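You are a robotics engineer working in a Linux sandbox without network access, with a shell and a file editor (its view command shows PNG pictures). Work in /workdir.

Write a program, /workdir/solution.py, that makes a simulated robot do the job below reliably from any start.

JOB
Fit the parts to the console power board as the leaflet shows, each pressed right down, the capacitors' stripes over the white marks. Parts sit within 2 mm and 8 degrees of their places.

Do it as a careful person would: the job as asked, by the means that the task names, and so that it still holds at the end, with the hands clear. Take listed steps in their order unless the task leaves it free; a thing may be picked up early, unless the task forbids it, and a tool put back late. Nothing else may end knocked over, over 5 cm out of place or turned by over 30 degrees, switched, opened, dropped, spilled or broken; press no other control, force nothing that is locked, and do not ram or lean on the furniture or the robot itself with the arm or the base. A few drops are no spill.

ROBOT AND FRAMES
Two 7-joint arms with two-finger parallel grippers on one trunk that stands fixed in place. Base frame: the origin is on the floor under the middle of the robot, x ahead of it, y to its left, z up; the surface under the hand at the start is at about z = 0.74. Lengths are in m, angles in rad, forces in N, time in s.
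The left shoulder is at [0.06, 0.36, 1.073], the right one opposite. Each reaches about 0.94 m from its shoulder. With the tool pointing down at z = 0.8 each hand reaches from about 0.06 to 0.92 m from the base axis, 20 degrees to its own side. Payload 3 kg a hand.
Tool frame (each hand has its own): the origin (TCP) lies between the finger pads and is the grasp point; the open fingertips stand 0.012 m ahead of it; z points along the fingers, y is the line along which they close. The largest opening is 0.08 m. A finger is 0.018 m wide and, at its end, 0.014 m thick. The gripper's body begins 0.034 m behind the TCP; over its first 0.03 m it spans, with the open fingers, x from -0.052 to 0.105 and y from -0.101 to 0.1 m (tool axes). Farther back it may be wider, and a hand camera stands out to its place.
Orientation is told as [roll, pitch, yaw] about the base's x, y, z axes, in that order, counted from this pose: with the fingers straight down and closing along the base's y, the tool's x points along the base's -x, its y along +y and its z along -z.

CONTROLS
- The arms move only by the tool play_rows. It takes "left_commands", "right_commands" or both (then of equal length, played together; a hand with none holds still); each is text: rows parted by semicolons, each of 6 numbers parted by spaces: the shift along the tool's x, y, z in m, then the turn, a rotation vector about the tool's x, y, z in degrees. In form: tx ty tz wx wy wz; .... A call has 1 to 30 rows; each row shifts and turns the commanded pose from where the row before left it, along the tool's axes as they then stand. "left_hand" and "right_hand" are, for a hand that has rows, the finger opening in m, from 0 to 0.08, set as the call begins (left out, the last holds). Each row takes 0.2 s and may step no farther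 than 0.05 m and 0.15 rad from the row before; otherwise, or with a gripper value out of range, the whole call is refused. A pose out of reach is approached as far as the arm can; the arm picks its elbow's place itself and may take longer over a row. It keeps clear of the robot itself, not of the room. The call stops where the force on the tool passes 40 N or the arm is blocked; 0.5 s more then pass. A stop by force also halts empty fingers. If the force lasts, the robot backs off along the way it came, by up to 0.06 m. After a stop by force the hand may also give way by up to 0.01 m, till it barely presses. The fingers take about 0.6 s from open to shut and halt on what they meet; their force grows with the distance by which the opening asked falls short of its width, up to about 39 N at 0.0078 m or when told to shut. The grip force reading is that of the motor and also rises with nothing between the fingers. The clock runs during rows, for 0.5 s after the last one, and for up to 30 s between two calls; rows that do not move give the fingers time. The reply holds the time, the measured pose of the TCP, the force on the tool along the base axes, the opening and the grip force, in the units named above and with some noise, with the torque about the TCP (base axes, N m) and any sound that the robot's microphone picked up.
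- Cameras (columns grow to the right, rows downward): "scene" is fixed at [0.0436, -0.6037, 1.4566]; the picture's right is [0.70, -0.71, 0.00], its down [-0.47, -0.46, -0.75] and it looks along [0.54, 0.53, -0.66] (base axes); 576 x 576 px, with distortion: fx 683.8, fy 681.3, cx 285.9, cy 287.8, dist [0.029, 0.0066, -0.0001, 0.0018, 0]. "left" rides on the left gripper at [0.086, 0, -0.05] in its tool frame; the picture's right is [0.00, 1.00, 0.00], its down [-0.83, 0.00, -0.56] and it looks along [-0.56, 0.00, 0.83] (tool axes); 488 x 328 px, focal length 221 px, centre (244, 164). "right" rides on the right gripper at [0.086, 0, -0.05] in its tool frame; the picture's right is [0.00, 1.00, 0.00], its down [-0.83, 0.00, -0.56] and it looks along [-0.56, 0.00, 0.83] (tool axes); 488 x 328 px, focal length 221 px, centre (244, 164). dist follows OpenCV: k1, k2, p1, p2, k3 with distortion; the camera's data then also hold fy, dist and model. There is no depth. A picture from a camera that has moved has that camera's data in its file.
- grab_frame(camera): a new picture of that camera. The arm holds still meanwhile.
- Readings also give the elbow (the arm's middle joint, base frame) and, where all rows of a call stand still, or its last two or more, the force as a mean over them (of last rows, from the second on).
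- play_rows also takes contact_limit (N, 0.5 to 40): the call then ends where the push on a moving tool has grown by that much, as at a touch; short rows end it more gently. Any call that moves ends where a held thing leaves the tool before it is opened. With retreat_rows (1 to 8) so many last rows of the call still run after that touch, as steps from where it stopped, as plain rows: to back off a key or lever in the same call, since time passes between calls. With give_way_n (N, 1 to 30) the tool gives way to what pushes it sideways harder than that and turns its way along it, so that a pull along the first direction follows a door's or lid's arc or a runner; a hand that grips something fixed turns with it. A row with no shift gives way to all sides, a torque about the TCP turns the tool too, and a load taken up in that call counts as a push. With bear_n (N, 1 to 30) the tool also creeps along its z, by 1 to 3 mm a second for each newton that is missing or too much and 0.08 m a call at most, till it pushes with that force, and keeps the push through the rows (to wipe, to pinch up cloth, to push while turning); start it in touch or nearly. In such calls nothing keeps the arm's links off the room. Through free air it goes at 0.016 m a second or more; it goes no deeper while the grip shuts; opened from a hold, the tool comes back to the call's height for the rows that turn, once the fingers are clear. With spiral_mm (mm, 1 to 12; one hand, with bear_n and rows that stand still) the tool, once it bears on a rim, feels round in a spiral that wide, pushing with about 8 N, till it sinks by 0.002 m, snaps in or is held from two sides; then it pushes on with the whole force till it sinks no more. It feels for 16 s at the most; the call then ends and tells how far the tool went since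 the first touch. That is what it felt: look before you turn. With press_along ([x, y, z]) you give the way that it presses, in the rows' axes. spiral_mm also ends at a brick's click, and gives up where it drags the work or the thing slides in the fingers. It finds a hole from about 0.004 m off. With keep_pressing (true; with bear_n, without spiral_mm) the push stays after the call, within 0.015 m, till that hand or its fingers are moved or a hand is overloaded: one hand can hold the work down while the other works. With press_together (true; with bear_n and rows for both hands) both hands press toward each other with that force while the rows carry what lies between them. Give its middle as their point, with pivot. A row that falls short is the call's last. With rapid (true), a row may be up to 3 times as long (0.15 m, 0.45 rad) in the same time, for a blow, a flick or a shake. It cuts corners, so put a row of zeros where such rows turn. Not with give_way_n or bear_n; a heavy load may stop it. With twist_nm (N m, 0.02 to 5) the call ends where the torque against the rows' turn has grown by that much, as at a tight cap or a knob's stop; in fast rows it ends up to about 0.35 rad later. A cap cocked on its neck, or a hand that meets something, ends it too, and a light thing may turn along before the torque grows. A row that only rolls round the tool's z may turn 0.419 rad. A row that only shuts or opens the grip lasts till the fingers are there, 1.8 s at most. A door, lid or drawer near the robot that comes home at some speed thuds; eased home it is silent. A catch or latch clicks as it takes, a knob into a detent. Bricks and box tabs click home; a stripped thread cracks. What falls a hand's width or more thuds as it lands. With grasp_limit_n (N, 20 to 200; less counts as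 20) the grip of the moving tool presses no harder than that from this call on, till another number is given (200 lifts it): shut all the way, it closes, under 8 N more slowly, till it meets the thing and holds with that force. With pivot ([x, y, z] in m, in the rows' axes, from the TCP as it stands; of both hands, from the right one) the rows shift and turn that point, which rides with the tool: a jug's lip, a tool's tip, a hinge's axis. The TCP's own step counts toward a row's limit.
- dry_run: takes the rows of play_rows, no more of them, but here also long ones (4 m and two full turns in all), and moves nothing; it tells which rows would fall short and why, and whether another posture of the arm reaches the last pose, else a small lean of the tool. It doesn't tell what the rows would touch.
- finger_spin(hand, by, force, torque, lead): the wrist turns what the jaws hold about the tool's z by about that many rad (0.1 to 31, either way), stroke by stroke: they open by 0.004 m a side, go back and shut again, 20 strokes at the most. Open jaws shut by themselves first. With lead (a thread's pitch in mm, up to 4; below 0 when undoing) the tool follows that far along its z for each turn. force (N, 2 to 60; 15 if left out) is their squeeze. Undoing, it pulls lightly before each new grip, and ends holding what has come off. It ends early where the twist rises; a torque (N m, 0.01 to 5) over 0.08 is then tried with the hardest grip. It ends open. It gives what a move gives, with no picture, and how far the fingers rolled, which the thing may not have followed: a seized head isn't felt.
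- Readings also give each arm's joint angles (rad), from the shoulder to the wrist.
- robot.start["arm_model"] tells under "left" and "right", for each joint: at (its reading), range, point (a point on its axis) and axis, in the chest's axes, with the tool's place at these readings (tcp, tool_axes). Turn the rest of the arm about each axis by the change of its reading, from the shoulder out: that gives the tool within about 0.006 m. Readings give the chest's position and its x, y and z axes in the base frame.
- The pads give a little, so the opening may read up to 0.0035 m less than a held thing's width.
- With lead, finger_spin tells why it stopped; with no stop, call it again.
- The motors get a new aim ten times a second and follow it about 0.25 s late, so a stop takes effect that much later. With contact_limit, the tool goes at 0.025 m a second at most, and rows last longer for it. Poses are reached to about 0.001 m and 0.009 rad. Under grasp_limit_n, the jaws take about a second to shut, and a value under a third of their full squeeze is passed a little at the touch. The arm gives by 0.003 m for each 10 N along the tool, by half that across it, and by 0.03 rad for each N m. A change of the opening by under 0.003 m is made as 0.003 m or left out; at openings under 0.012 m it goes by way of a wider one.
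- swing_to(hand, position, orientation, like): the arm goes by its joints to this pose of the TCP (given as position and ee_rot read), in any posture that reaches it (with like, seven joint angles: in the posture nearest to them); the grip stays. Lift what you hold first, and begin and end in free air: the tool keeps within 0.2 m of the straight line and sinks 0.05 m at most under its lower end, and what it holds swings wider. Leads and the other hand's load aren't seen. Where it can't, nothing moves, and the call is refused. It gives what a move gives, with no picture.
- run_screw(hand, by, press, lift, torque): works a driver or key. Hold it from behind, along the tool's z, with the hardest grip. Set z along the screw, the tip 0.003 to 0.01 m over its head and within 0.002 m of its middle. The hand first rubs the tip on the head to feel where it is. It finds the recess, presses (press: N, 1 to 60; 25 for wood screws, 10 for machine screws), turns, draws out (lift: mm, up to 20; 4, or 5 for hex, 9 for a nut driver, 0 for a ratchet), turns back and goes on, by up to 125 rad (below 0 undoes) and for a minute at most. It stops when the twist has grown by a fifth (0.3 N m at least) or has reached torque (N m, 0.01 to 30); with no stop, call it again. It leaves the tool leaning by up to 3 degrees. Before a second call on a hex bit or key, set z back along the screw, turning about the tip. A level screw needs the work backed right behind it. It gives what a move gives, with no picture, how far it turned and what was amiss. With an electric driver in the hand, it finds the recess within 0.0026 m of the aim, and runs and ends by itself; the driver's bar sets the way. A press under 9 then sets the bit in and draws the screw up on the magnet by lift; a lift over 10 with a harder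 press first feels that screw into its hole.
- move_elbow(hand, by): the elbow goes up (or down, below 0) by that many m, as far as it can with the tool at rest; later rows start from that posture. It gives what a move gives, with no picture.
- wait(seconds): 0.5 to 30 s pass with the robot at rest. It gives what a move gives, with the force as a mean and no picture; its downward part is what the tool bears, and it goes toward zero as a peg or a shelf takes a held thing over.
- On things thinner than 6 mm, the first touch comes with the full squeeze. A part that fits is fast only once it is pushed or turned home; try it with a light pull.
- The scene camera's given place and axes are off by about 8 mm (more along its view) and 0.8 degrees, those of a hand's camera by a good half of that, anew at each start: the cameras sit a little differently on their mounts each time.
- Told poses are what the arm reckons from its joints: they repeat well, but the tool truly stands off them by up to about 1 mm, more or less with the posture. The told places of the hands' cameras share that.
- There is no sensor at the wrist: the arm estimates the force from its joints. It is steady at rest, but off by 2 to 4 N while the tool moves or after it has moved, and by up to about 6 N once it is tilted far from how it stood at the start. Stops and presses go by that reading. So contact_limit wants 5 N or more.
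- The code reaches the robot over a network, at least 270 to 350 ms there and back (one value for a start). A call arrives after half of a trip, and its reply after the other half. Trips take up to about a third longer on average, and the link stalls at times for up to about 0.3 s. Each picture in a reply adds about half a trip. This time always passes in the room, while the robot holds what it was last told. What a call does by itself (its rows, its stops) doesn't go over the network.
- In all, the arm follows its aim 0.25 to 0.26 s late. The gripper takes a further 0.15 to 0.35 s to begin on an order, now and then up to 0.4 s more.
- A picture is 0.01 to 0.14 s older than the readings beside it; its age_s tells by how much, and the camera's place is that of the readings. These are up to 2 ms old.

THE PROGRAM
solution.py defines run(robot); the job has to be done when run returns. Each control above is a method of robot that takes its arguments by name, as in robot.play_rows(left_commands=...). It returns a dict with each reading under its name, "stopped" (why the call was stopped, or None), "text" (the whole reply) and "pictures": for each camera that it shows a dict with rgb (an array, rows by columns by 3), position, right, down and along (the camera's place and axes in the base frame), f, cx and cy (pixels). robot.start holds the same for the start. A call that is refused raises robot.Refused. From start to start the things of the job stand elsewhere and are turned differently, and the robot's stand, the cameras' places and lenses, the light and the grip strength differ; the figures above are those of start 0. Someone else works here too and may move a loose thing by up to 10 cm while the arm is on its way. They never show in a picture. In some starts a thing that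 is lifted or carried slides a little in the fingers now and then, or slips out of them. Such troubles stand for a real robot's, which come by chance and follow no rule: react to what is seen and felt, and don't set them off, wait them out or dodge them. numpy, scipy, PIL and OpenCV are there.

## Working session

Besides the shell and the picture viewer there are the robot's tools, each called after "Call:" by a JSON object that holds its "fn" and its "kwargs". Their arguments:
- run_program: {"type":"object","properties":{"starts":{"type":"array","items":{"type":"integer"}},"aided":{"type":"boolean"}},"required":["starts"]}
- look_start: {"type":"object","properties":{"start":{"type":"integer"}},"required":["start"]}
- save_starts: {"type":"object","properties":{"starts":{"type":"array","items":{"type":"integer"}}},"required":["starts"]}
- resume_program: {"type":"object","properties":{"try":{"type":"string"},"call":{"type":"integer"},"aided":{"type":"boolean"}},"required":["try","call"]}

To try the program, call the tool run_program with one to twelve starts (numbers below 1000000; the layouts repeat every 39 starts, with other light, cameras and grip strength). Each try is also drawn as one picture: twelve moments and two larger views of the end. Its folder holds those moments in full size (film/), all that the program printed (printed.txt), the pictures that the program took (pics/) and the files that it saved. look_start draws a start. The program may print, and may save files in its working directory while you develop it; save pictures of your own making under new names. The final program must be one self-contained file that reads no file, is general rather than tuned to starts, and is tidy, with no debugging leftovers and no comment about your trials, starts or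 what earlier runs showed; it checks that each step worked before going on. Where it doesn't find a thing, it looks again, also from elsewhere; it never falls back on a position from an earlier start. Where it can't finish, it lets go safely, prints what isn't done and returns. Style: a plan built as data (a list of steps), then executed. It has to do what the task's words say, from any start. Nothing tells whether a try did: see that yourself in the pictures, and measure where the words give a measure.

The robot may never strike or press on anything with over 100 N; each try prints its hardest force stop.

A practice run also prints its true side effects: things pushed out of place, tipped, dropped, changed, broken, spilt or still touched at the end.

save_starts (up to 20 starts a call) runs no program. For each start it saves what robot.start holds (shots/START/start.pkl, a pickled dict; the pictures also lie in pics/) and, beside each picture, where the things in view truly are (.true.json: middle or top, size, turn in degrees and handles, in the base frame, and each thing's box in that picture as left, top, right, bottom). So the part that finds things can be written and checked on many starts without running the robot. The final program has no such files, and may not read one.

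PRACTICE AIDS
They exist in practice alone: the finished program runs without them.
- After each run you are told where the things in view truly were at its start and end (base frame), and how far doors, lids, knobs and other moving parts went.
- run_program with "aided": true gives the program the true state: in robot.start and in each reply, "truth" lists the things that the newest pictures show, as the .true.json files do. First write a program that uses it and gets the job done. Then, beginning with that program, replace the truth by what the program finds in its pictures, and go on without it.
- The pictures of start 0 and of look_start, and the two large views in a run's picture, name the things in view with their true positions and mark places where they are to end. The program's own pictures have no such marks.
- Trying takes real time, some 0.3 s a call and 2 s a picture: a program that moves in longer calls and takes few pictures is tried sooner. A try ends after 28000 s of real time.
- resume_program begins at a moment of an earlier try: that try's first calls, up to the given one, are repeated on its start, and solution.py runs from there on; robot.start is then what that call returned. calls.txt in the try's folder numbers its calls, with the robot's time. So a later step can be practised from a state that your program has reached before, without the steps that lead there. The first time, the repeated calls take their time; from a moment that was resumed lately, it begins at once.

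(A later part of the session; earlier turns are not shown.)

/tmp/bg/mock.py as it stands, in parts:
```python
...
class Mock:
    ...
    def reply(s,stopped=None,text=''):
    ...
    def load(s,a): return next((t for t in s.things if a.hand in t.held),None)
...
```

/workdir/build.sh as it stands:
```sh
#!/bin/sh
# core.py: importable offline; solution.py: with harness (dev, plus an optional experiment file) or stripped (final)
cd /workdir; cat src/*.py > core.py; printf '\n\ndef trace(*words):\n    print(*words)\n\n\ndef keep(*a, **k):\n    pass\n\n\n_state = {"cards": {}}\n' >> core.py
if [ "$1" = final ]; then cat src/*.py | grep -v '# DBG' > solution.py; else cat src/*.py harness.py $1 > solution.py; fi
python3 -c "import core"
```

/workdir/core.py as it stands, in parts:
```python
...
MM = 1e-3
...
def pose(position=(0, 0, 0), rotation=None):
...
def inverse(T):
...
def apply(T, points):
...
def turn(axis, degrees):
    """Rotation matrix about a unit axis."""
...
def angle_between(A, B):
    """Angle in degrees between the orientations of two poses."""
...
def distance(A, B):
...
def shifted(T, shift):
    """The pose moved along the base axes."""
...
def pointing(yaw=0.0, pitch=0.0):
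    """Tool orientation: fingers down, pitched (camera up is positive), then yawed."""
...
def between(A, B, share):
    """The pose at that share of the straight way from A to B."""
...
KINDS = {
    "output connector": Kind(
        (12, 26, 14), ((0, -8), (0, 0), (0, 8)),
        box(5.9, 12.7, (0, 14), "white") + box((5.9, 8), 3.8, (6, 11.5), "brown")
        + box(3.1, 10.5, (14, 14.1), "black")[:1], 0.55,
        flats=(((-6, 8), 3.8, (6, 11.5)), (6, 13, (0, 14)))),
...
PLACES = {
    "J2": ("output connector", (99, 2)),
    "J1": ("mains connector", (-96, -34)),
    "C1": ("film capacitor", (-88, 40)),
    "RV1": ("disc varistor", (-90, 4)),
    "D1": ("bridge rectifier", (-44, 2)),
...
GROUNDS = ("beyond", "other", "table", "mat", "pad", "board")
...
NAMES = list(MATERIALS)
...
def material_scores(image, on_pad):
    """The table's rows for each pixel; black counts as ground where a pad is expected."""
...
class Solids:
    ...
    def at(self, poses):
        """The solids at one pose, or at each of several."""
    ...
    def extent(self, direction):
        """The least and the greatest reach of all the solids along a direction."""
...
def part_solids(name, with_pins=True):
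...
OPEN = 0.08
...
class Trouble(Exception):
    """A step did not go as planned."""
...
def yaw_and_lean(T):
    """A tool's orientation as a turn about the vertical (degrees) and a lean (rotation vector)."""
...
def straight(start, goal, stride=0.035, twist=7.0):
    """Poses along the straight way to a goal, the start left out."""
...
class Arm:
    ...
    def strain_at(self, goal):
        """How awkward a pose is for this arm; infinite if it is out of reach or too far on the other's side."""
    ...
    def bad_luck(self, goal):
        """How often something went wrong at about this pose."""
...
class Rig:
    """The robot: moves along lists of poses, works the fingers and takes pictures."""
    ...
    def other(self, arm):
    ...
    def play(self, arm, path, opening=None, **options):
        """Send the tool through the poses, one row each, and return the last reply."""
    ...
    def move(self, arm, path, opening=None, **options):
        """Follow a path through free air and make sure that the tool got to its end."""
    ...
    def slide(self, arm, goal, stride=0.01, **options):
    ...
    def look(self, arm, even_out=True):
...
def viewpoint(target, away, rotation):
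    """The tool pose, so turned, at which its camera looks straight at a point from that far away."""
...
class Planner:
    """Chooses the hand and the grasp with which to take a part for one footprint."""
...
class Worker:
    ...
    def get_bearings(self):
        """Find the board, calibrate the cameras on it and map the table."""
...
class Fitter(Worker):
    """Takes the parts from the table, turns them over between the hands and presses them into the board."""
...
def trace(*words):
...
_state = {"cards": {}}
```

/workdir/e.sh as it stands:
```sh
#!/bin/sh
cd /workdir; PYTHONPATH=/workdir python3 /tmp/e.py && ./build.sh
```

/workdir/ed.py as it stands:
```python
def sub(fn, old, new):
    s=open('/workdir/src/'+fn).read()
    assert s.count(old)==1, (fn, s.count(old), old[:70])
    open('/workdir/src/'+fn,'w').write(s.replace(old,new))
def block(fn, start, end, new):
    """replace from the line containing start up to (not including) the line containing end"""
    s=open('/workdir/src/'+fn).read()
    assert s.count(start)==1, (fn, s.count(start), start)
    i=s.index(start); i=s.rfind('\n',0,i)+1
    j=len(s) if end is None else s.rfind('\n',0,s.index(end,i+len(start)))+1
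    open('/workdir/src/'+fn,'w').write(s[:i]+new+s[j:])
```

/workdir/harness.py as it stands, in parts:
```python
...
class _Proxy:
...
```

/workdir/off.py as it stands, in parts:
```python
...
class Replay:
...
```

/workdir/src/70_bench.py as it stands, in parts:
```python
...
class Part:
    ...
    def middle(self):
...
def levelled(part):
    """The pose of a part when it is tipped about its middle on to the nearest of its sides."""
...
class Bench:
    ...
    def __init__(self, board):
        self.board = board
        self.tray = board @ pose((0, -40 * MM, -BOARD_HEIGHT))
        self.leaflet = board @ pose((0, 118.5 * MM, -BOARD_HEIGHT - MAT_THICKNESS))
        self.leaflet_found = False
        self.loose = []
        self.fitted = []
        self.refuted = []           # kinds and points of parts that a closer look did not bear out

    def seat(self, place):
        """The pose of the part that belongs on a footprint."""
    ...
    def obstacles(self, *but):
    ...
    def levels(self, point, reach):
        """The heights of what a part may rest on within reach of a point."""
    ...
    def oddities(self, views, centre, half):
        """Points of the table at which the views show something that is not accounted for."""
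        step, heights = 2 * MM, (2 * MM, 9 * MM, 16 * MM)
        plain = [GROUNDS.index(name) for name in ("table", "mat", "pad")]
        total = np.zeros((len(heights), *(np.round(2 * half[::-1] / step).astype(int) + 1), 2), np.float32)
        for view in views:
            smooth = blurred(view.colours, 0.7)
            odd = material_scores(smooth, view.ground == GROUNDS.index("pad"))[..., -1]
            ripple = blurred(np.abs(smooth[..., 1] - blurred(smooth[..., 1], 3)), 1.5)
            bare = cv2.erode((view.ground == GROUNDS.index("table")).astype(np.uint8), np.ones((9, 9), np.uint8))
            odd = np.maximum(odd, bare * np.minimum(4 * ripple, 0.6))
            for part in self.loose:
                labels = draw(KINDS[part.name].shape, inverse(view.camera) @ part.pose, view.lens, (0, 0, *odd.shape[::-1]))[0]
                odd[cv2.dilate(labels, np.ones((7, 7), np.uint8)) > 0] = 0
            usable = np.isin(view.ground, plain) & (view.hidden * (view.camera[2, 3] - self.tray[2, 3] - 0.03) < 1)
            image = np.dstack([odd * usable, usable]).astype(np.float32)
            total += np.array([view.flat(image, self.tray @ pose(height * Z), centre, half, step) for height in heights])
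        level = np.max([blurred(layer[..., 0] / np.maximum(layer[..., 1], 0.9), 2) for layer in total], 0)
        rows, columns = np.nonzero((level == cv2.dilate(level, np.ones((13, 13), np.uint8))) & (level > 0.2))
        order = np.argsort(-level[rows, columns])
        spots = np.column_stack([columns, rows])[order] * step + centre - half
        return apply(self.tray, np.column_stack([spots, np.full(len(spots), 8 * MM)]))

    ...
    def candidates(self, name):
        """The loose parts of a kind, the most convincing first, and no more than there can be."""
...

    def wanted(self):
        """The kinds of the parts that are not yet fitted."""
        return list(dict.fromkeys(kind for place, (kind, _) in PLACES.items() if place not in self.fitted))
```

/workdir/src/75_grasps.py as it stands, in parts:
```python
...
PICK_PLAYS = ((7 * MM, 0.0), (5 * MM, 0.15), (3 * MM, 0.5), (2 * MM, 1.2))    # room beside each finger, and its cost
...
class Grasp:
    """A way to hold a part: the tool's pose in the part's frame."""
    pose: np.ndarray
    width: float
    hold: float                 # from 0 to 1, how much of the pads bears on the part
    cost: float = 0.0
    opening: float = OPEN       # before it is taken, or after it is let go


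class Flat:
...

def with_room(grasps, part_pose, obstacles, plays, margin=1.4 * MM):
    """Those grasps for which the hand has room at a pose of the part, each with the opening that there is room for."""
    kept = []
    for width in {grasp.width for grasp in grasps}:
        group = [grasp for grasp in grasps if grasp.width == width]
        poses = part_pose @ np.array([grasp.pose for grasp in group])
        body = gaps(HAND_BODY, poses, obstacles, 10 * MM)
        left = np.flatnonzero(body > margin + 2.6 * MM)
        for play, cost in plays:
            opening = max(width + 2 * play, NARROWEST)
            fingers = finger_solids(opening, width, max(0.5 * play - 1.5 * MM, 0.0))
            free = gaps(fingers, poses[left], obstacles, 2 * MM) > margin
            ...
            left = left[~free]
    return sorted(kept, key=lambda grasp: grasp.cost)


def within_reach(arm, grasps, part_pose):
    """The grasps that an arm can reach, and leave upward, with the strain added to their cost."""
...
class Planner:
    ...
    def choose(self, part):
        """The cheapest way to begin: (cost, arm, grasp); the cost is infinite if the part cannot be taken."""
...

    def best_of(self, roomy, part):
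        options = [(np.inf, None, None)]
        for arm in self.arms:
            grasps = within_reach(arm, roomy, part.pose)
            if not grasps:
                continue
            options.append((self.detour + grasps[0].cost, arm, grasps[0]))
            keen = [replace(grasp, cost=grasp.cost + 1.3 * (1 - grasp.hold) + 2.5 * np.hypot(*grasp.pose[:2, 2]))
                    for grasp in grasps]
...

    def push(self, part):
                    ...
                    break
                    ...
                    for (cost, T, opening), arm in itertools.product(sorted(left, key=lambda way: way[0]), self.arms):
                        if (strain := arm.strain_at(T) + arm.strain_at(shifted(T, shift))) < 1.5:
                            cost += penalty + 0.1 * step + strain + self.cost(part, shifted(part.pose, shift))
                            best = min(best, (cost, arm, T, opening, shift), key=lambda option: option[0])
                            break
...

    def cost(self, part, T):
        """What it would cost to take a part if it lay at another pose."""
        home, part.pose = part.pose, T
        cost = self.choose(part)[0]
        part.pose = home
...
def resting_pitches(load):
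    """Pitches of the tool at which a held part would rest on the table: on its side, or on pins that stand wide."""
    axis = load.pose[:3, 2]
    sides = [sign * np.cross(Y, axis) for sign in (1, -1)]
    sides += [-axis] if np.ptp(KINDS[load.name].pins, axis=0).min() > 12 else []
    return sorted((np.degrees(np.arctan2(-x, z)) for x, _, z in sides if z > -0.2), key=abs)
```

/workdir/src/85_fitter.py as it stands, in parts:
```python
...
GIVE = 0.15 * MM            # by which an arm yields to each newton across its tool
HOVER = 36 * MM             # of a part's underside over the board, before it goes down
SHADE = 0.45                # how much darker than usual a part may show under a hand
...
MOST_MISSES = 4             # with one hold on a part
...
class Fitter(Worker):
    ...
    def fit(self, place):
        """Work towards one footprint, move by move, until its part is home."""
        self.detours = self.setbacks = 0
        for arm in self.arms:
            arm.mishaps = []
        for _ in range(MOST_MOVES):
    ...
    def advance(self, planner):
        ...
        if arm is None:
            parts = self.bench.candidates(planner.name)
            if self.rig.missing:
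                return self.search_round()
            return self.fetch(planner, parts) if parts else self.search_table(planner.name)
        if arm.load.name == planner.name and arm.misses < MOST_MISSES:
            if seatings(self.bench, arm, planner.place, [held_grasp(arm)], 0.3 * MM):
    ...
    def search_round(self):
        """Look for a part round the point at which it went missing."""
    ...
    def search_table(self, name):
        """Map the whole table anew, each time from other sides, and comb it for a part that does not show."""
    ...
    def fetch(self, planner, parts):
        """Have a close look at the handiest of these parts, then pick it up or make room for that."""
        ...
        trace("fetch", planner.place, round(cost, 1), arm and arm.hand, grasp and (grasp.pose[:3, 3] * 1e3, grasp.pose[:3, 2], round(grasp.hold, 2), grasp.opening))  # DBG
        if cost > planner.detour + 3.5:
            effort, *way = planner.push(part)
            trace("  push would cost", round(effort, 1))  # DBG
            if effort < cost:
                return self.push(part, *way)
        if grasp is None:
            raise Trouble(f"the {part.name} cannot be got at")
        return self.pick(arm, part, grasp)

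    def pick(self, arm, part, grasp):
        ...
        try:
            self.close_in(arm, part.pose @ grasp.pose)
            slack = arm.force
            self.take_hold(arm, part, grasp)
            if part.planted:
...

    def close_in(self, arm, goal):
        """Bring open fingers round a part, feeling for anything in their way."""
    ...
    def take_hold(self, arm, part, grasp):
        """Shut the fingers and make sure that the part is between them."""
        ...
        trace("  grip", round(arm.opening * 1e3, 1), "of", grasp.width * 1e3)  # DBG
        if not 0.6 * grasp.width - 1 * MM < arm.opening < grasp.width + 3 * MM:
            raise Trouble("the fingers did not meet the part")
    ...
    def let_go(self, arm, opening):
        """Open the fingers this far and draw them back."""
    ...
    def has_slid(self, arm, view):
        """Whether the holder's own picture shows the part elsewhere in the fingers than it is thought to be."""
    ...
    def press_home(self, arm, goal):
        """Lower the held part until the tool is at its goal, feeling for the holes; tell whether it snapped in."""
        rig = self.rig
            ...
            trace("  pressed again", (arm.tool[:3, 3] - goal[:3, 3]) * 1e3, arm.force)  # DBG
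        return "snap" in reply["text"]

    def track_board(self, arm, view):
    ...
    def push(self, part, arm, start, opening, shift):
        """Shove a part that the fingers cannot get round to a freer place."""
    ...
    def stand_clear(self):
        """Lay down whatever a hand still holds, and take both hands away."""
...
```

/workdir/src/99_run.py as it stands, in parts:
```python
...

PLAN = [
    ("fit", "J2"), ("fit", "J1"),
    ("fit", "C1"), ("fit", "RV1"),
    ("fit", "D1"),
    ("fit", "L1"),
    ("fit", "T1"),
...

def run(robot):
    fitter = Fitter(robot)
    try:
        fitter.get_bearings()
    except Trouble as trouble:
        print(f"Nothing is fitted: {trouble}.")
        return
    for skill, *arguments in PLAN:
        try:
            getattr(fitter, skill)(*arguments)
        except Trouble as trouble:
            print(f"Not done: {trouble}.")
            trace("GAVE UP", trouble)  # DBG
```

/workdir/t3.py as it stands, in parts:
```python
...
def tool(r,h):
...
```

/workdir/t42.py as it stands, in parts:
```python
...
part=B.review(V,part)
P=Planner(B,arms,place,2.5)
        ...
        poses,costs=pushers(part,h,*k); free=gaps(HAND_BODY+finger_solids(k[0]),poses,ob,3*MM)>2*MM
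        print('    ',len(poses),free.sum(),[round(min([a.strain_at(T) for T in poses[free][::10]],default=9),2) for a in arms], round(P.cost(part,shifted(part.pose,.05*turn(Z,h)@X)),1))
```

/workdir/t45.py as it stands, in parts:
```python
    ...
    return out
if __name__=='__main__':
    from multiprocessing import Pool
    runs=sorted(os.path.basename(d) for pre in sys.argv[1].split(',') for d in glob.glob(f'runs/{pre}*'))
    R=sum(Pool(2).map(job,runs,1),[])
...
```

```bash
cd /workdir && cat > /tmp/e.py <<'E'
from ed import *
block('85_fitter.py','''        try:
            self.close_in(arm, part.pose @ grasp.pose)
            slack''','''    def close_in(''','''        goal = part.pose @ grasp.pose
        try:
            self.close_in(arm, goal)
            slack = arm.force
            self.take_hold(arm, part, grasp)
            self.draw_out(arm, slack)
        except Trouble:
            bench.fumbles.append(goal)
            self.let_go(arm, grasp.opening)
            raise
        bench.loose.remove(part)
        arm.misses += MOST_MISSES * grasp.rough
        rig.slide(arm, shifted(arm.aim, 0.055 * Z))

    def draw_out(self, arm, slack):
        """Ease a part off the table; if its pins stick in a pad, work them loose by twisting under a light pull."""
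        start = shifted(arm.aim, GIVE * np.clip((arm.force - slack) * (1, 1, 0), -20, 20))
        upright = (start @ arm.load.pose)[2, 2] > 0.9
        for _ in range(12):
            goal = shifted(start, (arm.tool[2, 3] + PULL - start[2, 3]) * Z)
            self.rig.play(arm, [between(arm.aim, goal, 0.5), goal, goal])
            trace("  draw out", arm.force - slack, round((goal[2, 3] - arm.tool[2, 3]) * 1e3, 1), round((goal[2, 3] - start[2, 3]) * 1e3, 1))  # DBG
            if goal[2, 3] - arm.tool[2, 3] < 0.55 * PULL or arm.force[2] - slack[2] > -6:
                return
            if not upright:
                break
            axis = apply(goal, arm.load.middle)
            angles = ((8, 16, 16, 8, 0, -8, -16, -16, -8, 0) * 3)
            self.rig.play(arm, [pose(axis - turn(Z, angle) @ axis, turn(Z, angle)) @ goal for angle in angles])
            arm.misses = 1
        raise Trouble("the part is stuck")

''')
sub('85_fitter.py','''HOVER = 36''','''PULL = 4.5 * MM             # of lift, which pulls with about 13 N on a part that does not follow
HOVER = 36''')
sub('85_fitter.py','''        if cost > planner.detour + 3.5:
            effort, *way = planner.push(part)
''','''        if cost > planner.detour + 3.5:
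            cost, arm, grasp = min((cost, arm, grasp), planner.snatch(part), key=lambda option: option[0])
            trace("  or", round(cost, 1), grasp and (grasp.rough, yaw_and_lean(part.pose @ grasp.pose), grasp.width, grasp.opening))  # DBG
            effort, *way = planner.push(part)
''')
sub('85_fitter.py','''        if not 0.6 * grasp.width - 1 * MM < arm.opening''','''        if not (0.45 if grasp.rough else 0.6) * grasp.width - 1 * MM < arm.opening''')
sub('85_fitter.py','''        self.detours = self.setbacks = 0
''','''        self.detours = self.setbacks = 0
        self.bench.fumbles = []
''')
sub('70_bench.py','''        self.refuted = []  ''','''        self.fumbles = []           # poses of the tool at which it failed to take a part
        self.refuted = []  ''')
sub('75_grasps.py','''    opening: float = OPEN       # before it is taken, or after it is let go
''','''    opening: float = OPEN       # before it is taken, or after it is let go
    rough: bool = False         # it is only good for moving the part to a free place
''')
sub('75_grasps.py','''def with_room(''','''def rough_grasps(part):
    """Grasps from any side, askew or end to end, which count on the pads to turn the part square."""
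    body, grasps = part_solids(part.name).at(part.pose), []
    for yaw, pitch, roll in itertools.product(range(0, 360, 15), (0, 15, -15, 30, -30), (0, 12, -12)):
        rotation = pointing(yaw, pitch) @ turn(X, roll)
        x, y, z = np.abs(rotation[:, 1] @ part.pose[:3, :3])
        askew = np.degrees(np.arccos(min(1.0, max(np.hypot(x, y) if KINDS[part.name].round else max(x, y), z))))
        low, high = body.extent(rotation[:, 1])
        midway = (low + high) / 2 - rotation[:, 1] @ part.middle
        for aside, back in itertools.product(np.array([0, 4, -4]) * MM, np.array([4, 6.5, 9, 10.5, 12]) * MM):
            T = inverse(part.pose) @ pose(part.middle + rotation @ (aside, midway, -back), rotation)
            cost = 0.04 * askew + 0.012 * abs(pitch) + 0.03 * abs(roll) + 120 * abs(aside) + 150 * back + 0.5 * z
            grasps += [Grasp(T, round(high - low, 3), 0.0, cost, rough=True)] if askew < 32 else []
    return grasps


def with_room(''')
sub('75_grasps.py','''    def best_of(self, roomy, part):
        options = [(np.inf, None, None)]
        for arm in self.arms:
            grasps = within_reach(arm, roomy, part.pose)
            if not grasps:
                continue
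            options.append((self.detour + grasps[0].cost, arm, grasps[0]))
''','''    def snatch(self, part):
        """The best rough grasp, for a part that lies too awkwardly for a proper one: (cost, arm, grasp)."""
        cost, *way = self.best_of(with_room(rough_grasps(part), part.pose, self.bench.obstacles(part), PICK_PLAYS), part)
        return cost + 3, *way

    def best_of(self, roomy, part):
        for T in inverse(part.pose) @ np.reshape(self.bench.fumbles, (-1, 4, 4)):
            alike = [distance(T, grasp.pose) < 15 * MM and abs(T[:3, 1] @ grasp.pose[:3, 1]) > 0.94 for grasp in roomy]
            roomy = [replace(grasp, cost=grasp.cost + 0.6 * failed) for grasp, failed in zip(roomy, alike)]
        options = [(np.inf, None, None)]
        for arm in self.arms:
            grasps = within_reach(arm, roomy, part.pose)
            options += [(self.detour + grasp.cost, arm, grasp) for grasp in grasps[:1]]
            if not grasps or grasps[0].rough:
                continue
''')
sub('75_grasps.py','''                            cost += penalty + 0.1 * step + strain + self.cost(part, shifted(part.pose, shift))
''','''                            cost += penalty + 0.1 * step + strain + self.cost_after(part, shift)
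''')
sub('75_grasps.py','''                        if (strain := arm.strain_at(T) + arm.strain_at(shifted(T, shift))) < 1.5:
''','''                        if (strain := arm.strain_at(T) + arm.strain_at(shifted(T, shift)) + 0.8 * arm.bad_luck(T)) < 1.5:
''')
block('75_grasps.py','''    def cost(self, part, T):''','''        cost = self.choose(part)[0]''','''    def cost_after(self, part, shift):
        """What it would cost to take a part that has been pushed so far and has come to lie level."""
        home, level = part.pose, shifted(levelled(part), shift)
        drop = part_solids(part.name).at(level).extent(Z)[0] - min(self.bench.levels(part.middle + shift, 1 * MM))
        part.pose = shifted(level, -drop * Z) if angle_between(home, level) > 8 else shifted(home, shift)
''')
sub('75_grasps.py','''    axis = load.pose[:3, 2]
    sides =''','''    axis = load.pose[:3, 2]
    if abs(axis[1]) > 0.7:
        return [0.0]
    sides =''')
E
./e.sh; sed -i 's/P.cost(part,shifted(part.pose,.05\*turn(Z,h)@X))/P.cost_after(part,.05*turn(Z,h)@X)/' t42.py; cat >> t42.py <<'E'
t0=time.time(); c,a,g=P.snatch(part); print('snatch',c,a and a.hand,g and (yaw_and_lean(part.pose@g.pose),g.width,g.opening,((part.pose@g.pose)[:3,3]-part.middle)*1e3),time.time()-t0)
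t0=time.time(); c,a,T,o,sh=P.push(part); print('push',c,a and (a.hand,yaw_and_lean(T),o,sh),time.time()-t0)
E
python3 t42.py 015_start7 198 C1 | tail -2; grep -n "def levels" -A12 src/70_bench.py | head -3; cat mock.py | head -150
```

```text
snatch 9.271807209415993 right ((np.float64(14.999999999999996), array([ 0.2 ,  0.05, -0.  ])), np.float64(0.028), np.float64(0.042), array([-2.43, -6.4 , 11.09])) 0.25653886795043945
push 4.3393295480511345 ('right', (np.float64(13.423366568208731), array([ 0.06, -0.25,  0.  ])), 0.0, array([0.02, 0.  , 0.  ])) 5.820004224777222
231:    def levels(self, point, reach):
232-        """The heights of what a part may rest on within reach of a point."""
233-        spot = apply(inverse(self.tray), point)[:2]
"""A kinematic stand-in for the robot, to exercise the program's logic offline."""
import sys, pickle, time, os, traceback
import numpy as np, cv2
import core
from core import *
from truth import truth
np.set_printoptions(precision=2, suppress=True, linewidth=200)
cv2.setNumThreads(1)
COL={k:np.array(v[0]) for k,v in MATERIALS.items()}
COL.update(pad=np.array([.45,.44,.45]),other=np.array([1.5,1.5,1.45]),board=np.array([.25,.85,.45]))
LIGHT=np.array([-.3,.2,.93])
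class Thing:
    def __init__(s,name,T): s.name,s.T,s.held,s.fitted=name,T,{},None
class Mock:
    class Refused(Exception): pass
    def __init__(s,n,seed=0,drop=0.0,slide=0.0,shove=0.0,deaf=0.0):
        s.rng=np.random.default_rng(seed*100+n); s.drop,s.slide,s.shove,s.deaf=drop,slide,shove,deaf
        st=pickle.load(open(f'/workdir/shots/{n}/start.pkl','rb')); s.st=st; s.calls=0; s.t=0; s.notes=[]
        s.arms={h:Arm(h,st) for h in HANDS}
        for a in s.arms.values():
            a.true_eye=a.eye@from_vector(np.r_[s.rng.normal(0,2e-3,3),s.rng.normal(0,.004,3)]); a.opening=.08
            a.joints=a.chain.follow(a.joints,[a.tool])
        tr=truth(n); g=lambda k:next(t for t in tr if t['name']==k)
        R=turn(Z,-90); s.B=Bench(pose((*g('console power board')['centre'][:2],.766),R))
        s.B.tray=pose((*g('green job tray')['centre'][:2],.748),R); s.B.leaflet_found=True
        if any(t['name']=='leaflet' for t in tr): s.B.leaflet=pose((g('leaflet')['centre'][0]-.0965,g('leaflet')['centre'][1],.74),R)
        s.things=[]
        parts=[t for t in tr if t['name'] in KINDS]
        for t in sorted(parts,key=lambda t:t['tilt']):
            c=np.array(t['centre'])
            if t['tilt']<5: s.things.append(Thing(t['name'],pose((*c[:2],t['foot_top_z'][0]+.007),turn(Z,t['yaw']))))
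            else: s.things.append(Thing(t['name'],None)); s.scatter(s.things[-1],c,0)
        for name in KINDS:
            for _ in range(sum(k==name for k,_ in PLACES.values())-sum(t.name==name for t in s.things)):
                s.things.append(Thing(name,None)); s.scatter(s.things[-1],apply(s.B.tray,(0,-.08,0)),.1)
        s.start={**st,**s.reply()}; s.start['pictures']=st['pictures']
    def note(s,*w): core.trace('MOCK',*w); s.notes.append(w)
    def world(s,*but):
        return sum((part_solids(t.name).at(t.T) for t in s.things if t.T is not None and not t.held and t not in but),s.B.fixtures())
    def lay(s,t,R,xy):
        T=pose((*xy,.82),R)@pose(-KINDS[t.name].middle); W=s.world(t)
        zs=np.arange(0,.1,.0005); g=gaps(part_solids(t.name),[shifted(T,-z*Z) for z in zs],W)
        i=np.argmax(g<0); return shifted(T,-zs[i-1]*Z)
    def scatter(s,t,c,spread):
        for k in range(200):
            Rs=resting_turns(KINDS[t.name])[:-2]; R=Rs[s.rng.integers(len(Rs))]
            if KINDS[t.name].round: R=R@turn(Z,s.rng.uniform(0,360))
            T=s.lay(t,turn(Z,s.rng.uniform(0,360))@R,c[:2]+s.rng.normal(0,spread+k*3e-4,2))
            low=part_solids(t.name).at(T).extent(Z)[0]; m=apply(T,KINDS[t.name].middle)
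            onb=np.all(np.abs(apply(inverse(s.B.board),m)[:2])<BOARD_HALF-.01) and abs(low-.767)<.001
            if (.739<low<.749 or (onb and spread)) and apply(inverse(s.B.tray),m)[1]>-.15: break
        t.T=T
    def reply(s,stopped=None,text=''):
        r={'stopped':stopped,'text':text,'time':s.t,'pictures':{}}
        for h,a in s.arms.items():
            r.update({h+'_position':a.tool[:3,3].copy(),h+'_ee_rot':Rotation.from_matrix(a.tool[:3,:3]@FINGERS_DOWN).as_euler('xyz'),
                      h+'_joint angles':a.joints.copy(),h+'_opening':a.opening,h+'_contact_force':s.rng.normal(0,1,3)})
        return r
    def parse(s,a,text,T):
        out=[]
        for row in text.split(';'):
            v=np.array(row.split(),float); v[3:]=np.radians(v[3:]); T=T@from_vector(v); out.append((v,T))
        return out
    def tick(s):
        s.calls+=1; s.t+=.4
    def dry_run(s,**k):
        s.tick(); (key,text),=k.items(); a=s.arms[key.split('_')[0]]
        path=[T for _,T in s.parse(a,text,a.aim)]; assert len(path)<=30
        fine=[x for p,q in zip([a.aim]+path,path) for x in straight(p,q)]
        return {'text':'every row is in reach' if a.chain.follow(a.joints,fine) is not None else 'row (x) would fall short'}
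    def swing_to(s,hand,position,orientation,like):
        s.tick(); a=s.arms[hand]; a.joints=np.array(like); a.tool=a.aim=pose(position,FINGERS_DOWN); s.carry(a); return s.reply()
    def carry(s,a):
        for t in s.things:
            if a.hand in t.held and not t.fitted: t.T=a.tool@t.held[a.hand]
    def load(s,a): return next((t for t in s.things if a.hand in t.held),None)
    def fingers(s,a,want):
        t=s.load(a)
        if t:
            if want>a.opening:
                del t.held[a.hand]; a.opening=want
                if not t.held and not t.fitted and not s.in_pad(t):
                    Rs=resting_turns(KINDS[t.name]); R=t.T[:3,:3]
                    if KINDS[t.name].round and abs(R[2,2])<.8: up=R[2]*(1,1,0); up/=np.linalg.norm(up)
                    else: up=max((r[2] for r in Rs+[-r for r in Rs[:-2]]),key=lambda u:u@R[2])
                    ax=np.cross(R@up,Z); R=cv2.Rodrigues(ax/(np.linalg.norm(ax)+1e-9)*np.arcsin(min(1,np.linalg.norm(ax))))[0]@R
                    before=t.T; t.T=s.lay(t,R,apply(t.T,KINDS[t.name].middle)[:2]); s.note('released',t.name,'fell',round(distance(before,t.T)*1e3),'turned',round(angle_between(before,t.T)))
            return
        if want<a.opening:
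            zone=solid(7,a.opening/2e-3,(-6,11)).at(a.tool)
            for t in s.things:
                if gaps(part_solids(t.name,False),t.T,zone)[0]<0:
                    k=KINDS[t.name]; L=inverse(a.tool)@t.T; y=L[1,:3]
                    f=side_flat(k,np.degrees(np.arctan2(-y[0],y[1]))) if k.round else max(side_flats(k),key=lambda f:f.frame[:3,1]@y)
                    if f.width<want: continue
                    n=(L@f.frame)[:3,1]; c=(L@f.frame)[:3,3]; ax=np.cross(n,Y)
                    if np.linalg.norm(ax)>.5: s.note('bad grip',t.name); continue
                    L=pose(c*(1,0,1))@from_vector(np.r_[0,0,0,ax])@pose(-c)@L
                    if t.held:
                        o=s.arms[OTHER[a.hand]]; s.note('second grip moves it',round(distance(a.tool@L,t.T)*1e3,1),round(angle_between(a.tool@L,t.T),1)); t.held[o.hand]=inverse(o.tool)@a.tool@L
                    t.held[a.hand]=L; t.T=a.tool@L; a.opening=f.width-8e-4; return
        a.opening=want
    def in_pad(s,t): return t.T[2,2]>.99 and abs(t.T[2,3]-.757)<.004 and gaps(part_solids(t.name),t.T,TRAY_SOLIDS[:13].at(s.B.tray))[0]<0
    def play_rows(s,contact_limit=None,bear_n=None,spiral_mm=None,press_along=None,**k):
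        s.tick(); hand=next(h for h in HANDS if h+'_commands' in k); a=s.arms[hand]; o=s.arms[OTHER[hand]]
        rows=s.parse(a,k[hand+'_commands'],a.aim)
        if len(rows)>30 or any(np.linalg.norm(v[:3])>.05 or np.linalg.norm(v[3:])>.15 for v,_ in rows): s.note('REFUSED',len(rows),np.max([(np.linalg.norm(v[:3]),np.linalg.norm(v[3:])) for v,_ in rows],0)); raise s.Refused('row too long')
        if hand+'_hand' in k: s.fingers(a,k[hand+'_hand'])
        s.t+=.2*len(rows)+.5; t=s.load(a)
        if bear_n:
            for place,(kind,_) in PLACES.items():
                for seat in seats(s.B,place):
                    e=inverse(seat)@t.T
                    if kind==t.name and np.hypot(*e[:2,3])<.012 and angle_between(e,np.eye(4))<60:
                        s.note('press',place,e[:3,3]*1e3,np.degrees(to_vector(e)[3:]))
                        if np.hypot(*e[:2,3])<.0035 and angle_between(e,np.eye(4))<6 and s.rng.random()>=s.deaf and not any(u.fitted==place for u in s.things):
                            t.T=seat; t.fitted=place; a.tool=a.aim=shifted(a.tool,-e[2,3]*Z); return s.reply(None,'heard: a snap')
                        return s.reply()
            s.note('PRESS WRONG',t.name,(inverse(s.B.board)@t.T)[:3].T.ravel()); return s.reply()
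        stopped=None; pushed=None
        for v,goal in rows:
            for T in straight(a.aim,goal,.002 if contact_limit else .02):
                j=a.chain.follow(a.joints,[T])
                if j is None: s.note('SHORT',hand); a.aim=a.tool; return s.reply()
                body=HAND_BODY+finger_solids(round(a.opening,4))
                if t and not t.fitted and len(t.held)==1 and not s.in_pad(t): body+=part_solids(t.name).at(t.held[hand])
                W=s.world()+(HAND_BODY+finger_solids(round(o.opening,4))).at(o.tool)
                g0,g=gaps(body,[a.tool,T],W,.002)
                if g<-.0008 and g<g0-1e-4:
                    step=T[:3,3]-a.tool[:3,3]
                    hit=[u for u in s.things if not u.held and gaps(body,T,part_solids(u.name).at(u.T))[0]<-.0008]
                    if contact_limit and contact_limit>9 and hit and not hit[0].fitted: hit[0].T=shifted(hit[0].T,step); pushed=hit[0]
                    elif contact_limit: stopped='touch'; s.note('touch',[u.name for u in hit]); break
                    elif g<-.002: s.note('COLLISION',hand,round(g*1e3,1),[u.name for u in hit],T[:3,3]); stopped='force' if g<-.005 else None
                    if stopped: break
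                a.joints,a.tool=j,T; s.carry(a)
            a.aim=a.tool
            if stopped: break
        if pushed: s.note('pushed',pushed.name)
        if t and len(t.held)==1 and not t.fitted and t.T[2,3]>.8 and len(rows)>3:
            if s.rng.random()<s.drop:
                t.held={}; s.scatter(t,t.T[:3,3],.025); a.opening=0.0; stopped='left the tool'; s.note('DROP',t.name,apply(inverse(s.B.tray),t.T[:3,3])*1e3)
            elif s.rng.random()<s.slide:
                t.held[hand]=pose((s.rng.normal(0,.001),0,s.rng.uniform(0,.002)),turn(Y,s.rng.normal(0,10)))@t.held[hand]; s.carry(a); s.note('SLIDE',t.name)
        if s.rng.random()<s.shove:
            free=[u for u in s.things if not u.held and not u.fitted]
            if free: u=free[s.rng.integers(len(free))]; s.scatter(u,u.T[:3,3],.05); s.note('SHOVE',u.name,apply(inverse(s.B.tray),u.T[:3,3])*1e3)
        return s.reply(stopped)
    def grab_frame(s,camera):
        s.tick(); a=s.arms[camera]; p=s.st['pictures'][camera]; lens=np.array([p['f'],p['cx'],p['cy']]); C=a.tool@a.true_eye
```

```bash
cd /workdir && cat > t46.py <<'E'
# replay get_bearings; compare discovered parts with truth
from off import *
import glob,os
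def job(run):
    spots=[]
    core.trace=lambda *a: spots.append(a) if a[0]=='  spot' else 0
    R=Replay(run,False); F=Fitter(R); t0=time.process_time(); F.get_bearings()
    D={}
    for n,a,r in R.log[:R.i+1]:
        for t in r.get('truth',[]):
            if t['name'] in KINDS and not any(k[0]==t['name'] and np.linalg.norm(np.subtract(k[1],t['centre']))<.012 for k in D): D[t['name'],tuple(t['centre'])]=t
    miss=[k for k in D if not any(p.name==k[0] and np.linalg.norm(p.middle-k[1])<.012 for p in F.bench.loose)]
    false=[(p.name,np.round(p.middle,3),round(p.share,2)) for p in F.bench.loose if not any(p.name==k[0] and np.linalg.norm(p.middle-k[1])<.012 for k in D)]
    return f'{run} spots {len(spots)} cpu {time.process_time()-t0:.0f} miss {miss} false {false}'
if __name__=='__main__':
    from multiprocessing import Pool
    runs=sorted(os.path.basename(d) for pre in sys.argv[1].split(',') for d in glob.glob(f'runs/{pre}*'))
    print('\n'.join(Pool(2).map(job,runs,1)))
E
export OMP_NUM_THREADS=1 OPENBLAS_NUM_THREADS=1; python3 t46.py 015
cat > /tmp/e.py <<'E'
from ed import *
sub('70_bench.py','''            odd = material_scores(smooth, view.ground == GROUNDS.index("pad"))[..., -1]
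''','''            scores = material_scores(smooth, view.ground == GROUNDS.index("pad"))
''')
sub('70_bench.py','''            bare = cv2.erode((view.ground == GROUNDS.index("table")).astype(np.uint8), np.ones((9, 9), np.uint8))
            odd = np.maximum(odd, bare * np.minimum(4 * ripple, 0.6))
''','''            table, mat = (cv2.erode((view.ground == GROUNDS.index(name)).astype(np.uint8), np.ones((9, 9), np.uint8))
                          for name in ("table", "mat"))
            odd = np.maximum(scores[..., -1] - mat * scores[..., NAMES.index("mat")], table * np.minimum(4 * ripple, 0.6))
''')
E
./e.sh;  python3 t46.py 015
```

```text
015_start11 spots 15 cpu 23 miss [] false []
015_start12 spots 14 cpu 20 miss [('large capacitor', (0.532, 0.153, 0.759)), ('transistor heat sink', (0.556, 0.269, 0.756))] false []
015_start13 spots 16 cpu 24 miss [] false []
015_start2 spots 23 cpu 28 miss [] false [('bridge rectifier', array([0.68, 0.24, 0.75]), np.float64(0.07))]
015_start3 spots 25 cpu 29 miss [] false []
015_start5 spots 16 cpu 23 miss [] false []
015_start7 spots 14 cpu 23 miss [] false []
015_start9 spots 14 cpu 22 miss [] false []
015_start11 spots 15 cpu 22 miss [] false []
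015_start12 spots 15 cpu 21 miss [] false []
015_start13 spots 17 cpu 22 miss [] false []
015_start2 spots 24 cpu 25 miss [] false [('bridge rectifier', array([0.68, 0.24, 0.75]), np.float64(0.07))]
015_start3 spots 25 cpu 26 miss [] false []
015_start5 spots 17 cpu 21 miss [] false []
015_start7 spots 13 cpu 19 miss [] false []
015_start9 spots 15 cpu 21 miss [] false []
```

```bash
cd /workdir && ls v | head -50; ls runs | head -20; grep -h "pressed" runs/015_start*/trace.txt | sed 's/.*pressed//; s/\].*//; s/\[//' | awk '{print $3}' | sort -n | awk '{a[NR]=$1} END{print NR, a[1],a[2],a[5],a[int(NR/2)],a[NR-5],a[NR-2],a[NR-1],a[NR]}'
```

```text
a.png
b.png
c.png
fits.pkl
o1.txt
o2.txt
003_start6
004_start6
005_start1
005_start16
006_start6
007_start10
008_start0
008_start4
008_start6
008_start8
009_start0
009_start4
010_start0
010_start4
011_start0
011_start4
012_start4
013_start0
013_start1
014_start2
102 -3.5 -2.8 -1.99 -0.41 1.18 2.25 3.16 6.97
```

```bash
cd /workdir && cat > /tmp/e.py <<'E'
from ed import *
sub('85_fitter.py','''            parts = self.bench.candidates(planner.name)
            if self.rig.missing:
                return self.search_round()
            return self.fetch(planner, parts) if parts else self.search_table(planner.name)
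''','''            parts, litter = self.bench.candidates(planner.name), self.bench.near(self.bench.seat(planner.place)[:3, 3])
            if self.rig.missing:
                return self.search_round()
            if litter and self.setbacks % 4 < 3:
                return self.clear_away(litter[0], planner)
            return self.fetch(planner, parts) if parts else self.search_table(planner.name)
''')
sub('85_fitter.py','''        if grasp is None:
            raise Trouble(f"the {part.name} cannot be got at")
        return self.pick(arm, part, grasp)
''','''        if grasp is not None:
            return self.pick(arm, part, grasp)
        neighbours = [other for other in self.bench.near(part.middle) if other.name != part.name]
        if neighbours and planner.detour:
            return self.clear_away(neighbours[self.setbacks % len(neighbours)], planner)
        raise Trouble(f"the {part.name} cannot be got at")

    def clear_away(self, part, planner):
        """Fetch a part that lies in the way; unless it is the one that is wanted, the next move lays it aside."""
        place = next(place for place, (kind, _) in PLACES.items() if kind == part.name)
        trace("clear away", part.name, part.middle * 1e3)  # DBG
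        self.fetch(planner if part.name == planner.name else Planner(self.bench, self.arms, place, 0.0), [part])
''')
sub('85_fitter.py','''        return "snap" in reply["text"]
''','''        deep = arm.tool[2, 3] - goal[2, 3] < 1 * MM
        return "snap" in reply["text"] or (deep and not self.has_slid(arm, rig.look(arm, False)))
''')
sub('85_fitter.py','''feeling for the holes; tell whether it snapped in."""''','''feeling for the holes; tell whether it went in."""''')
sub('70_bench.py','''    def wanted(self):''','''    def near(self, point):
        """The loose parts that may keep the fingers from a point, the nearest first."""
        parts = sorted((part for name in self.wanted() for part in self.candidates(name)),
                       key=lambda part: np.linalg.norm(part.middle - point))
        return [part for part in parts if np.linalg.norm(part.middle - point) < 45 * MM and part.middle[2] > point[2] - 5 * MM]

    def wanted(self):''')
block('99_run.py','''def run(robot):''','''            trace("GAVE UP", trouble)''','''def run(robot):
    fitter = Fitter(robot)
    try:
        for skill, *arguments in PLAN:
            getattr(fitter, skill)(*arguments)
    except Trouble as trouble:
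        left = [place for skill, *places in PLAN for place in places if not fitter.bench or place not in fitter.bench.fitted]
        print(f"Stopped, as {trouble}. Not fitted: {', '.join(left) or 'nothing'}.")
        with suppress(Trouble):
            fitter.stand_clear()
''')
sub('99_run.py','''            trace("GAVE UP", trouble)''','''        trace("GAVE UP", trouble)''')
sub('99_run.py','''PLAN = [
''','''PLAN = [
    ("get_bearings",),
''')
E
./e.sh; cat src/99_run.py; cat ed.py
cat > x4.py <<'E'


def run(robot):
    rig = Rig(_Proxy(robot))
    t = next(t for t in robot.start["truth"] if t["name"] == "leaflet")
    x, y, _ = t["centre"]
    arm = rig.arms["left"]
    rig.move(rig.arms["right"], straight(rig.arms["right"].aim, rig.arms["right"].park))
    rig.move(arm, straight(arm.aim, shifted(arm.aim, (-0.2, 0, 0))))
    for dy, h, away in ((0, 0.87, 0.26), (0.11, 0.93, 0.15), (-0.11, 0.93, 0.15), (-0.11, 0.83, 0.15), (0.11, 0.83, 0.15), (0.0, 0.83, 0.15), (0.0, 0.93, 0.15)):
        target = np.array([x - 0.0965 + (h - 0.74) * 0.364, y + dy, h])
        goal = viewpoint(target, away, pointing(0, -25))
        rig.move(arm, straight(arm.aim, goal))
        cv2.imwrite(f"leaf_{_state['calls']:02d}.png", rig.look(arm).rgb[::-1, ::-1, ::-1])
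E
./build.sh x4.py
```

```text
# ----------------------------------------------------------------------------------- the plan

PLAN = [
    ("get_bearings",),
    ("fit", "J2"), ("fit", "J1"),
    ("fit", "C1"), ("fit", "RV1"),
    ("fit", "D1"),
    ("fit", "L1"),
    ("fit", "T1"),
    ("fit", "C5"), ("fit", "C4"), ("fit", "C6"),
    ("fit", "Q1"),
    ("fit", "C2"), ("fit", "C3"),
    ("stand_clear",),
]


def run(robot):
    fitter = Fitter(robot)
    try:
        for skill, *arguments in PLAN:
            getattr(fitter, skill)(*arguments)
    except Trouble as trouble:
        left = [place for skill, *places in PLAN for place in places if not fitter.bench or place not in fitter.bench.fitted]
        print(f"Stopped, as {trouble}. Not fitted: {', '.join(left) or 'nothing'}.")
        with suppress(Trouble):
            fitter.stand_clear()
        trace("GAVE UP", trouble)  # DBG
def sub(fn, old, new):
    s=open('/workdir/src/'+fn).read()
    assert s.count(old)==1, (fn, s.count(old), old[:70])
    open('/workdir/src/'+fn,'w').write(s.replace(old,new))
def block(fn, start, end, new):
    """replace from the line containing start up to (not including) the line containing end"""
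    s=open('/workdir/src/'+fn).read()
    assert s.count(start)==1, (fn, s.count(start), start)
    i=s.index(start); i=s.rfind('\n',0,i)+1
    j=len(s) if end is None else s.rfind('\n',0,s.index(end,i+len(start)))+1
    open('/workdir/src/'+fn,'w').write(s[:i]+new+s[j:])
```

Call:
{"fn": "run_program", "kwargs": {"starts": [6], "aided": true}}

```text
start 6: the program crashed; ended at 14 s after 7 calls; force stops 0; side effects: none; picture: runs/017_start6/film.png
truly, at the start (base frame, m): mains connector middle [0.593, 0.309, 0.757], turned 64.0 degrees; disc varistor middle [0.565, 0.23, 0.763], turned -90.0 degrees; film capacitor middle [0.749, -0.188, 0.753], turned -83.0 degrees; copper choke middle [0.483, 0.275, 0.758], turned 6.0 degrees; bridge rectifier middle [0.565, -0.15, 0.763], turned 90.0 degrees; large capacitor middle [0.635, 0.23, 0.771], turned -90.0 degrees; large capacitor middle [0.642, -0.298, 0.759], turned -132.0 degrees; transistor heat sink middle [0.714, 0.337, 0.756], turned -112.0 degrees; transformer middle [0.513, 0.112, 0.765], turned 165.0 degrees; small capacitor middle [0.705, 0.23, 0.766], turned 90.0 degrees; small capacitor middle [0.705, -0.15, 0.766], turned -90.0 degrees; small capacitor middle [0.458, 0.114, 0.748], turned 170.0 degrees; output connector middle [0.52, -0.182, 0.755], turned -120.0 degrees; console power board middle [0.665, 0.01, 0.757], turned -90.0 degrees; green job tray middle [0.625, 0.01, 0.767], turned -90.0 degrees; leaflet middle [0.88, 0.01, 0.873], turned -90.0 degrees
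truly, at the end (base frame, m): mains connector middle [0.593, 0.309, 0.757], turned 64.0 degrees; disc varistor middle [0.565, 0.23, 0.763], turned -90.0 degrees; film capacitor middle [0.749, -0.188, 0.753], turned -83.0 degrees; copper choke middle [0.483, 0.275, 0.758], turned 6.0 degrees; bridge rectifier middle [0.565, -0.15, 0.763], turned 90.0 degrees; large capacitor middle [0.635, 0.23, 0.771], turned -90.0 degrees; large capacitor middle [0.642, -0.298, 0.759], turned -132.0 degrees; transistor heat sink middle [0.714, 0.337, 0.756], turned -112.0 degrees; transformer middle [0.513, 0.112, 0.765], turned 165.0 degrees; small capacitor middle [0.705, 0.23, 0.766], turned 90.0 degrees; small capacitor middle [0.705, -0.15, 0.766], turned -90.0 degrees; small capacitor middle [0.458, 0.114, 0.748], turned 170.0 degrees; output connector middle [0.52, -0.182, 0.755], turned -120.0 degrees; leaflet middle [0.88, 0.01, 0.873], turned -90.0 degrees; console power board middle [0.665, 0.01, 0.757], turned -90.0 degrees; green job tray middle [0.625, 0.01, 0.767], turned -90.0 degrees
truly, parts that move: white parts box inner wall turns from 90 (shut) to 0 (open) degrees: 0 at the start, 0 to 0 on the way, 0 at the end; white parts box wall top turns from 90 (shut) to 0 (open) degrees: -0 at the start, -0 to -0 on the way, -0 at the end; white parts box right front ear turns from 90 (shut) to 0 (open) degrees: -0 at the start, -0 to -0 on the way, -0 at the end
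Traceback (most recent call last):
  File "solution.py", line 2674, in run
    rig.move(arm, straight(arm.aim, goal))
    ~~~~~~~~^^^^^^^^^^^^^^^^^^^^^^^^^^^^^^
  File "solution.py", line 1181, in move
    raise Trouble(f"the {arm.hand} arm fell short of its goal")
<run_path>.Trouble: the left arm fell short of its goal
```

```bash
cd /workdir && ls runs/017_start6/*.png; python3 -c "
import cv2,glob,numpy as np
f=sorted(glob.glob('runs/017_start6/leaf_*.png'))
cv2.imwrite('v/a.png',np.vstack([cv2.resize(cv2.imread(x),None,fx=2.2,fy=2.2,interpolation=cv2.INTER_CUBIC) for x in f[:2]]))"
```

```text
runs/017_start6/film.png
runs/017_start6/leaf_03.png
runs/017_start6/leaf_05.png
```

View /workdir/v/a.png

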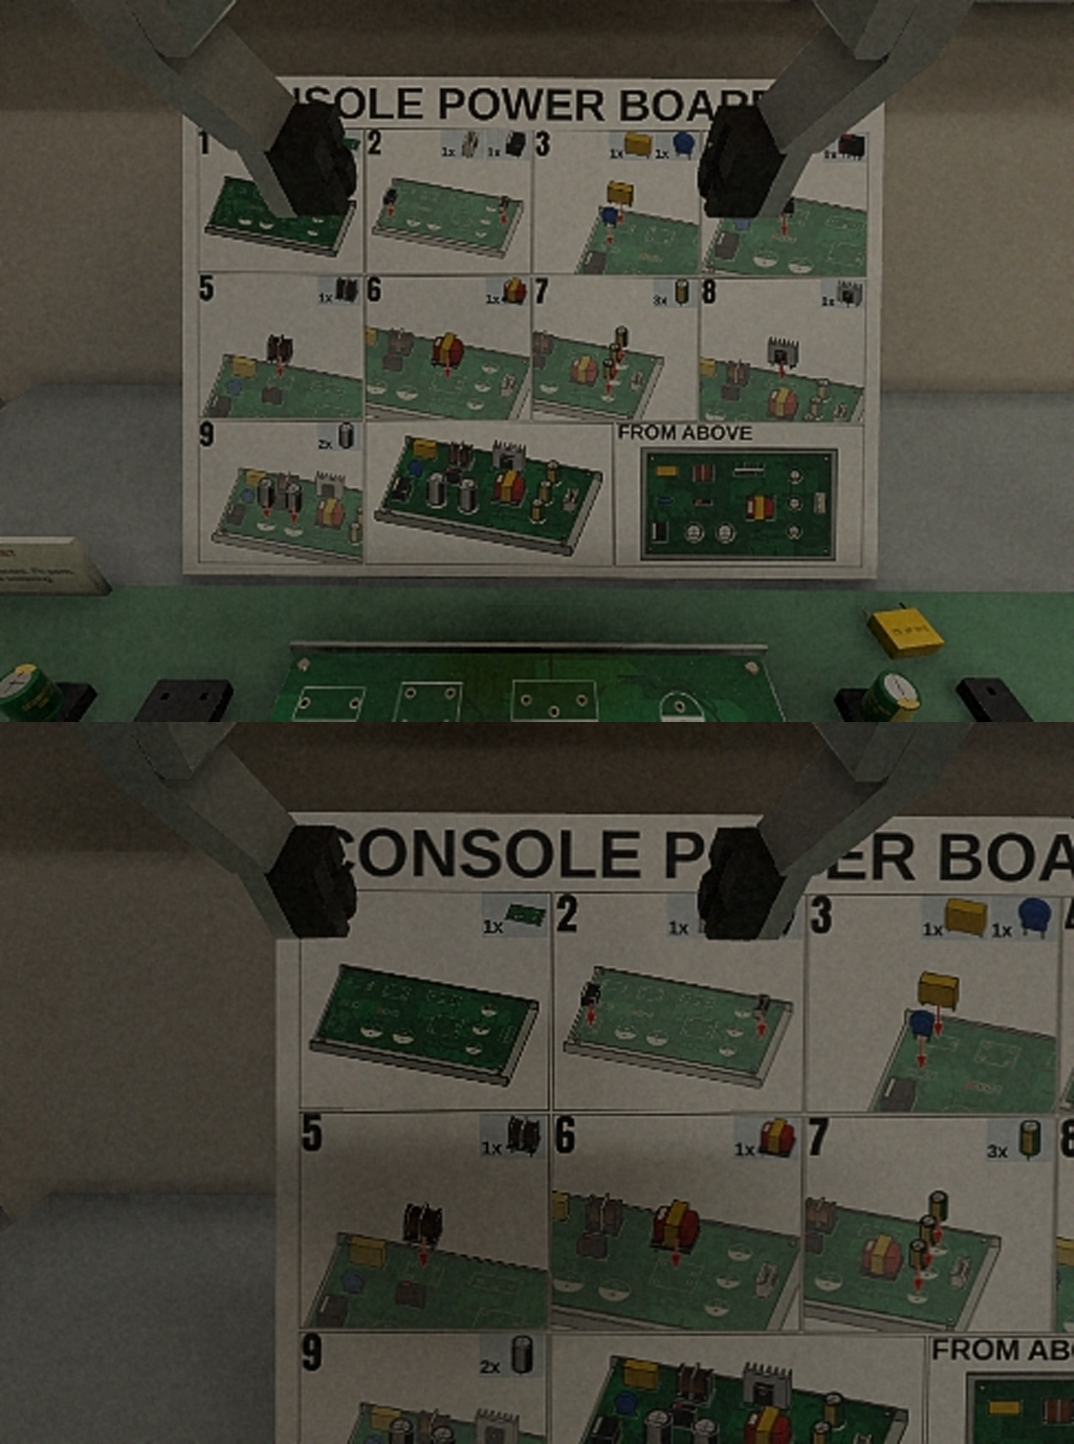

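```bash
cd /workdir && cat > x4.py <<'E'


def run(robot):
    rig = Rig(_Proxy(robot))
    t = next(t for t in robot.start["truth"] if t["name"] == "leaflet")
    x, y, _ = t["centre"]
    arm = rig.arms["right"]
    rig.move(rig.arms["left"], straight(rig.arms["left"].aim, rig.arms["left"].park))
    rig.move(arm, straight(arm.aim, pose((0.5, -0.1, 1.0), pointing())))
    for dy, h, away in ((-0.12, 0.785, 0.125), (-0.16, 0.785, 0.11), (-0.01, 0.785, 0.125)):
        target = np.array([x - 0.0965 + (h - 0.74) * 0.364, y + dy, h])
        goal = viewpoint(target, away, pointing(0, -25))
        with suppress(Trouble):
            rig.move(arm, straight(arm.aim, goal))
        cv2.imwrite(f"leaf_{_state['calls']:02d}.png", rig.look(arm).rgb[::-1, ::-1, ::-1])
E
./build.sh x4.py
```

```text
(no output)
```

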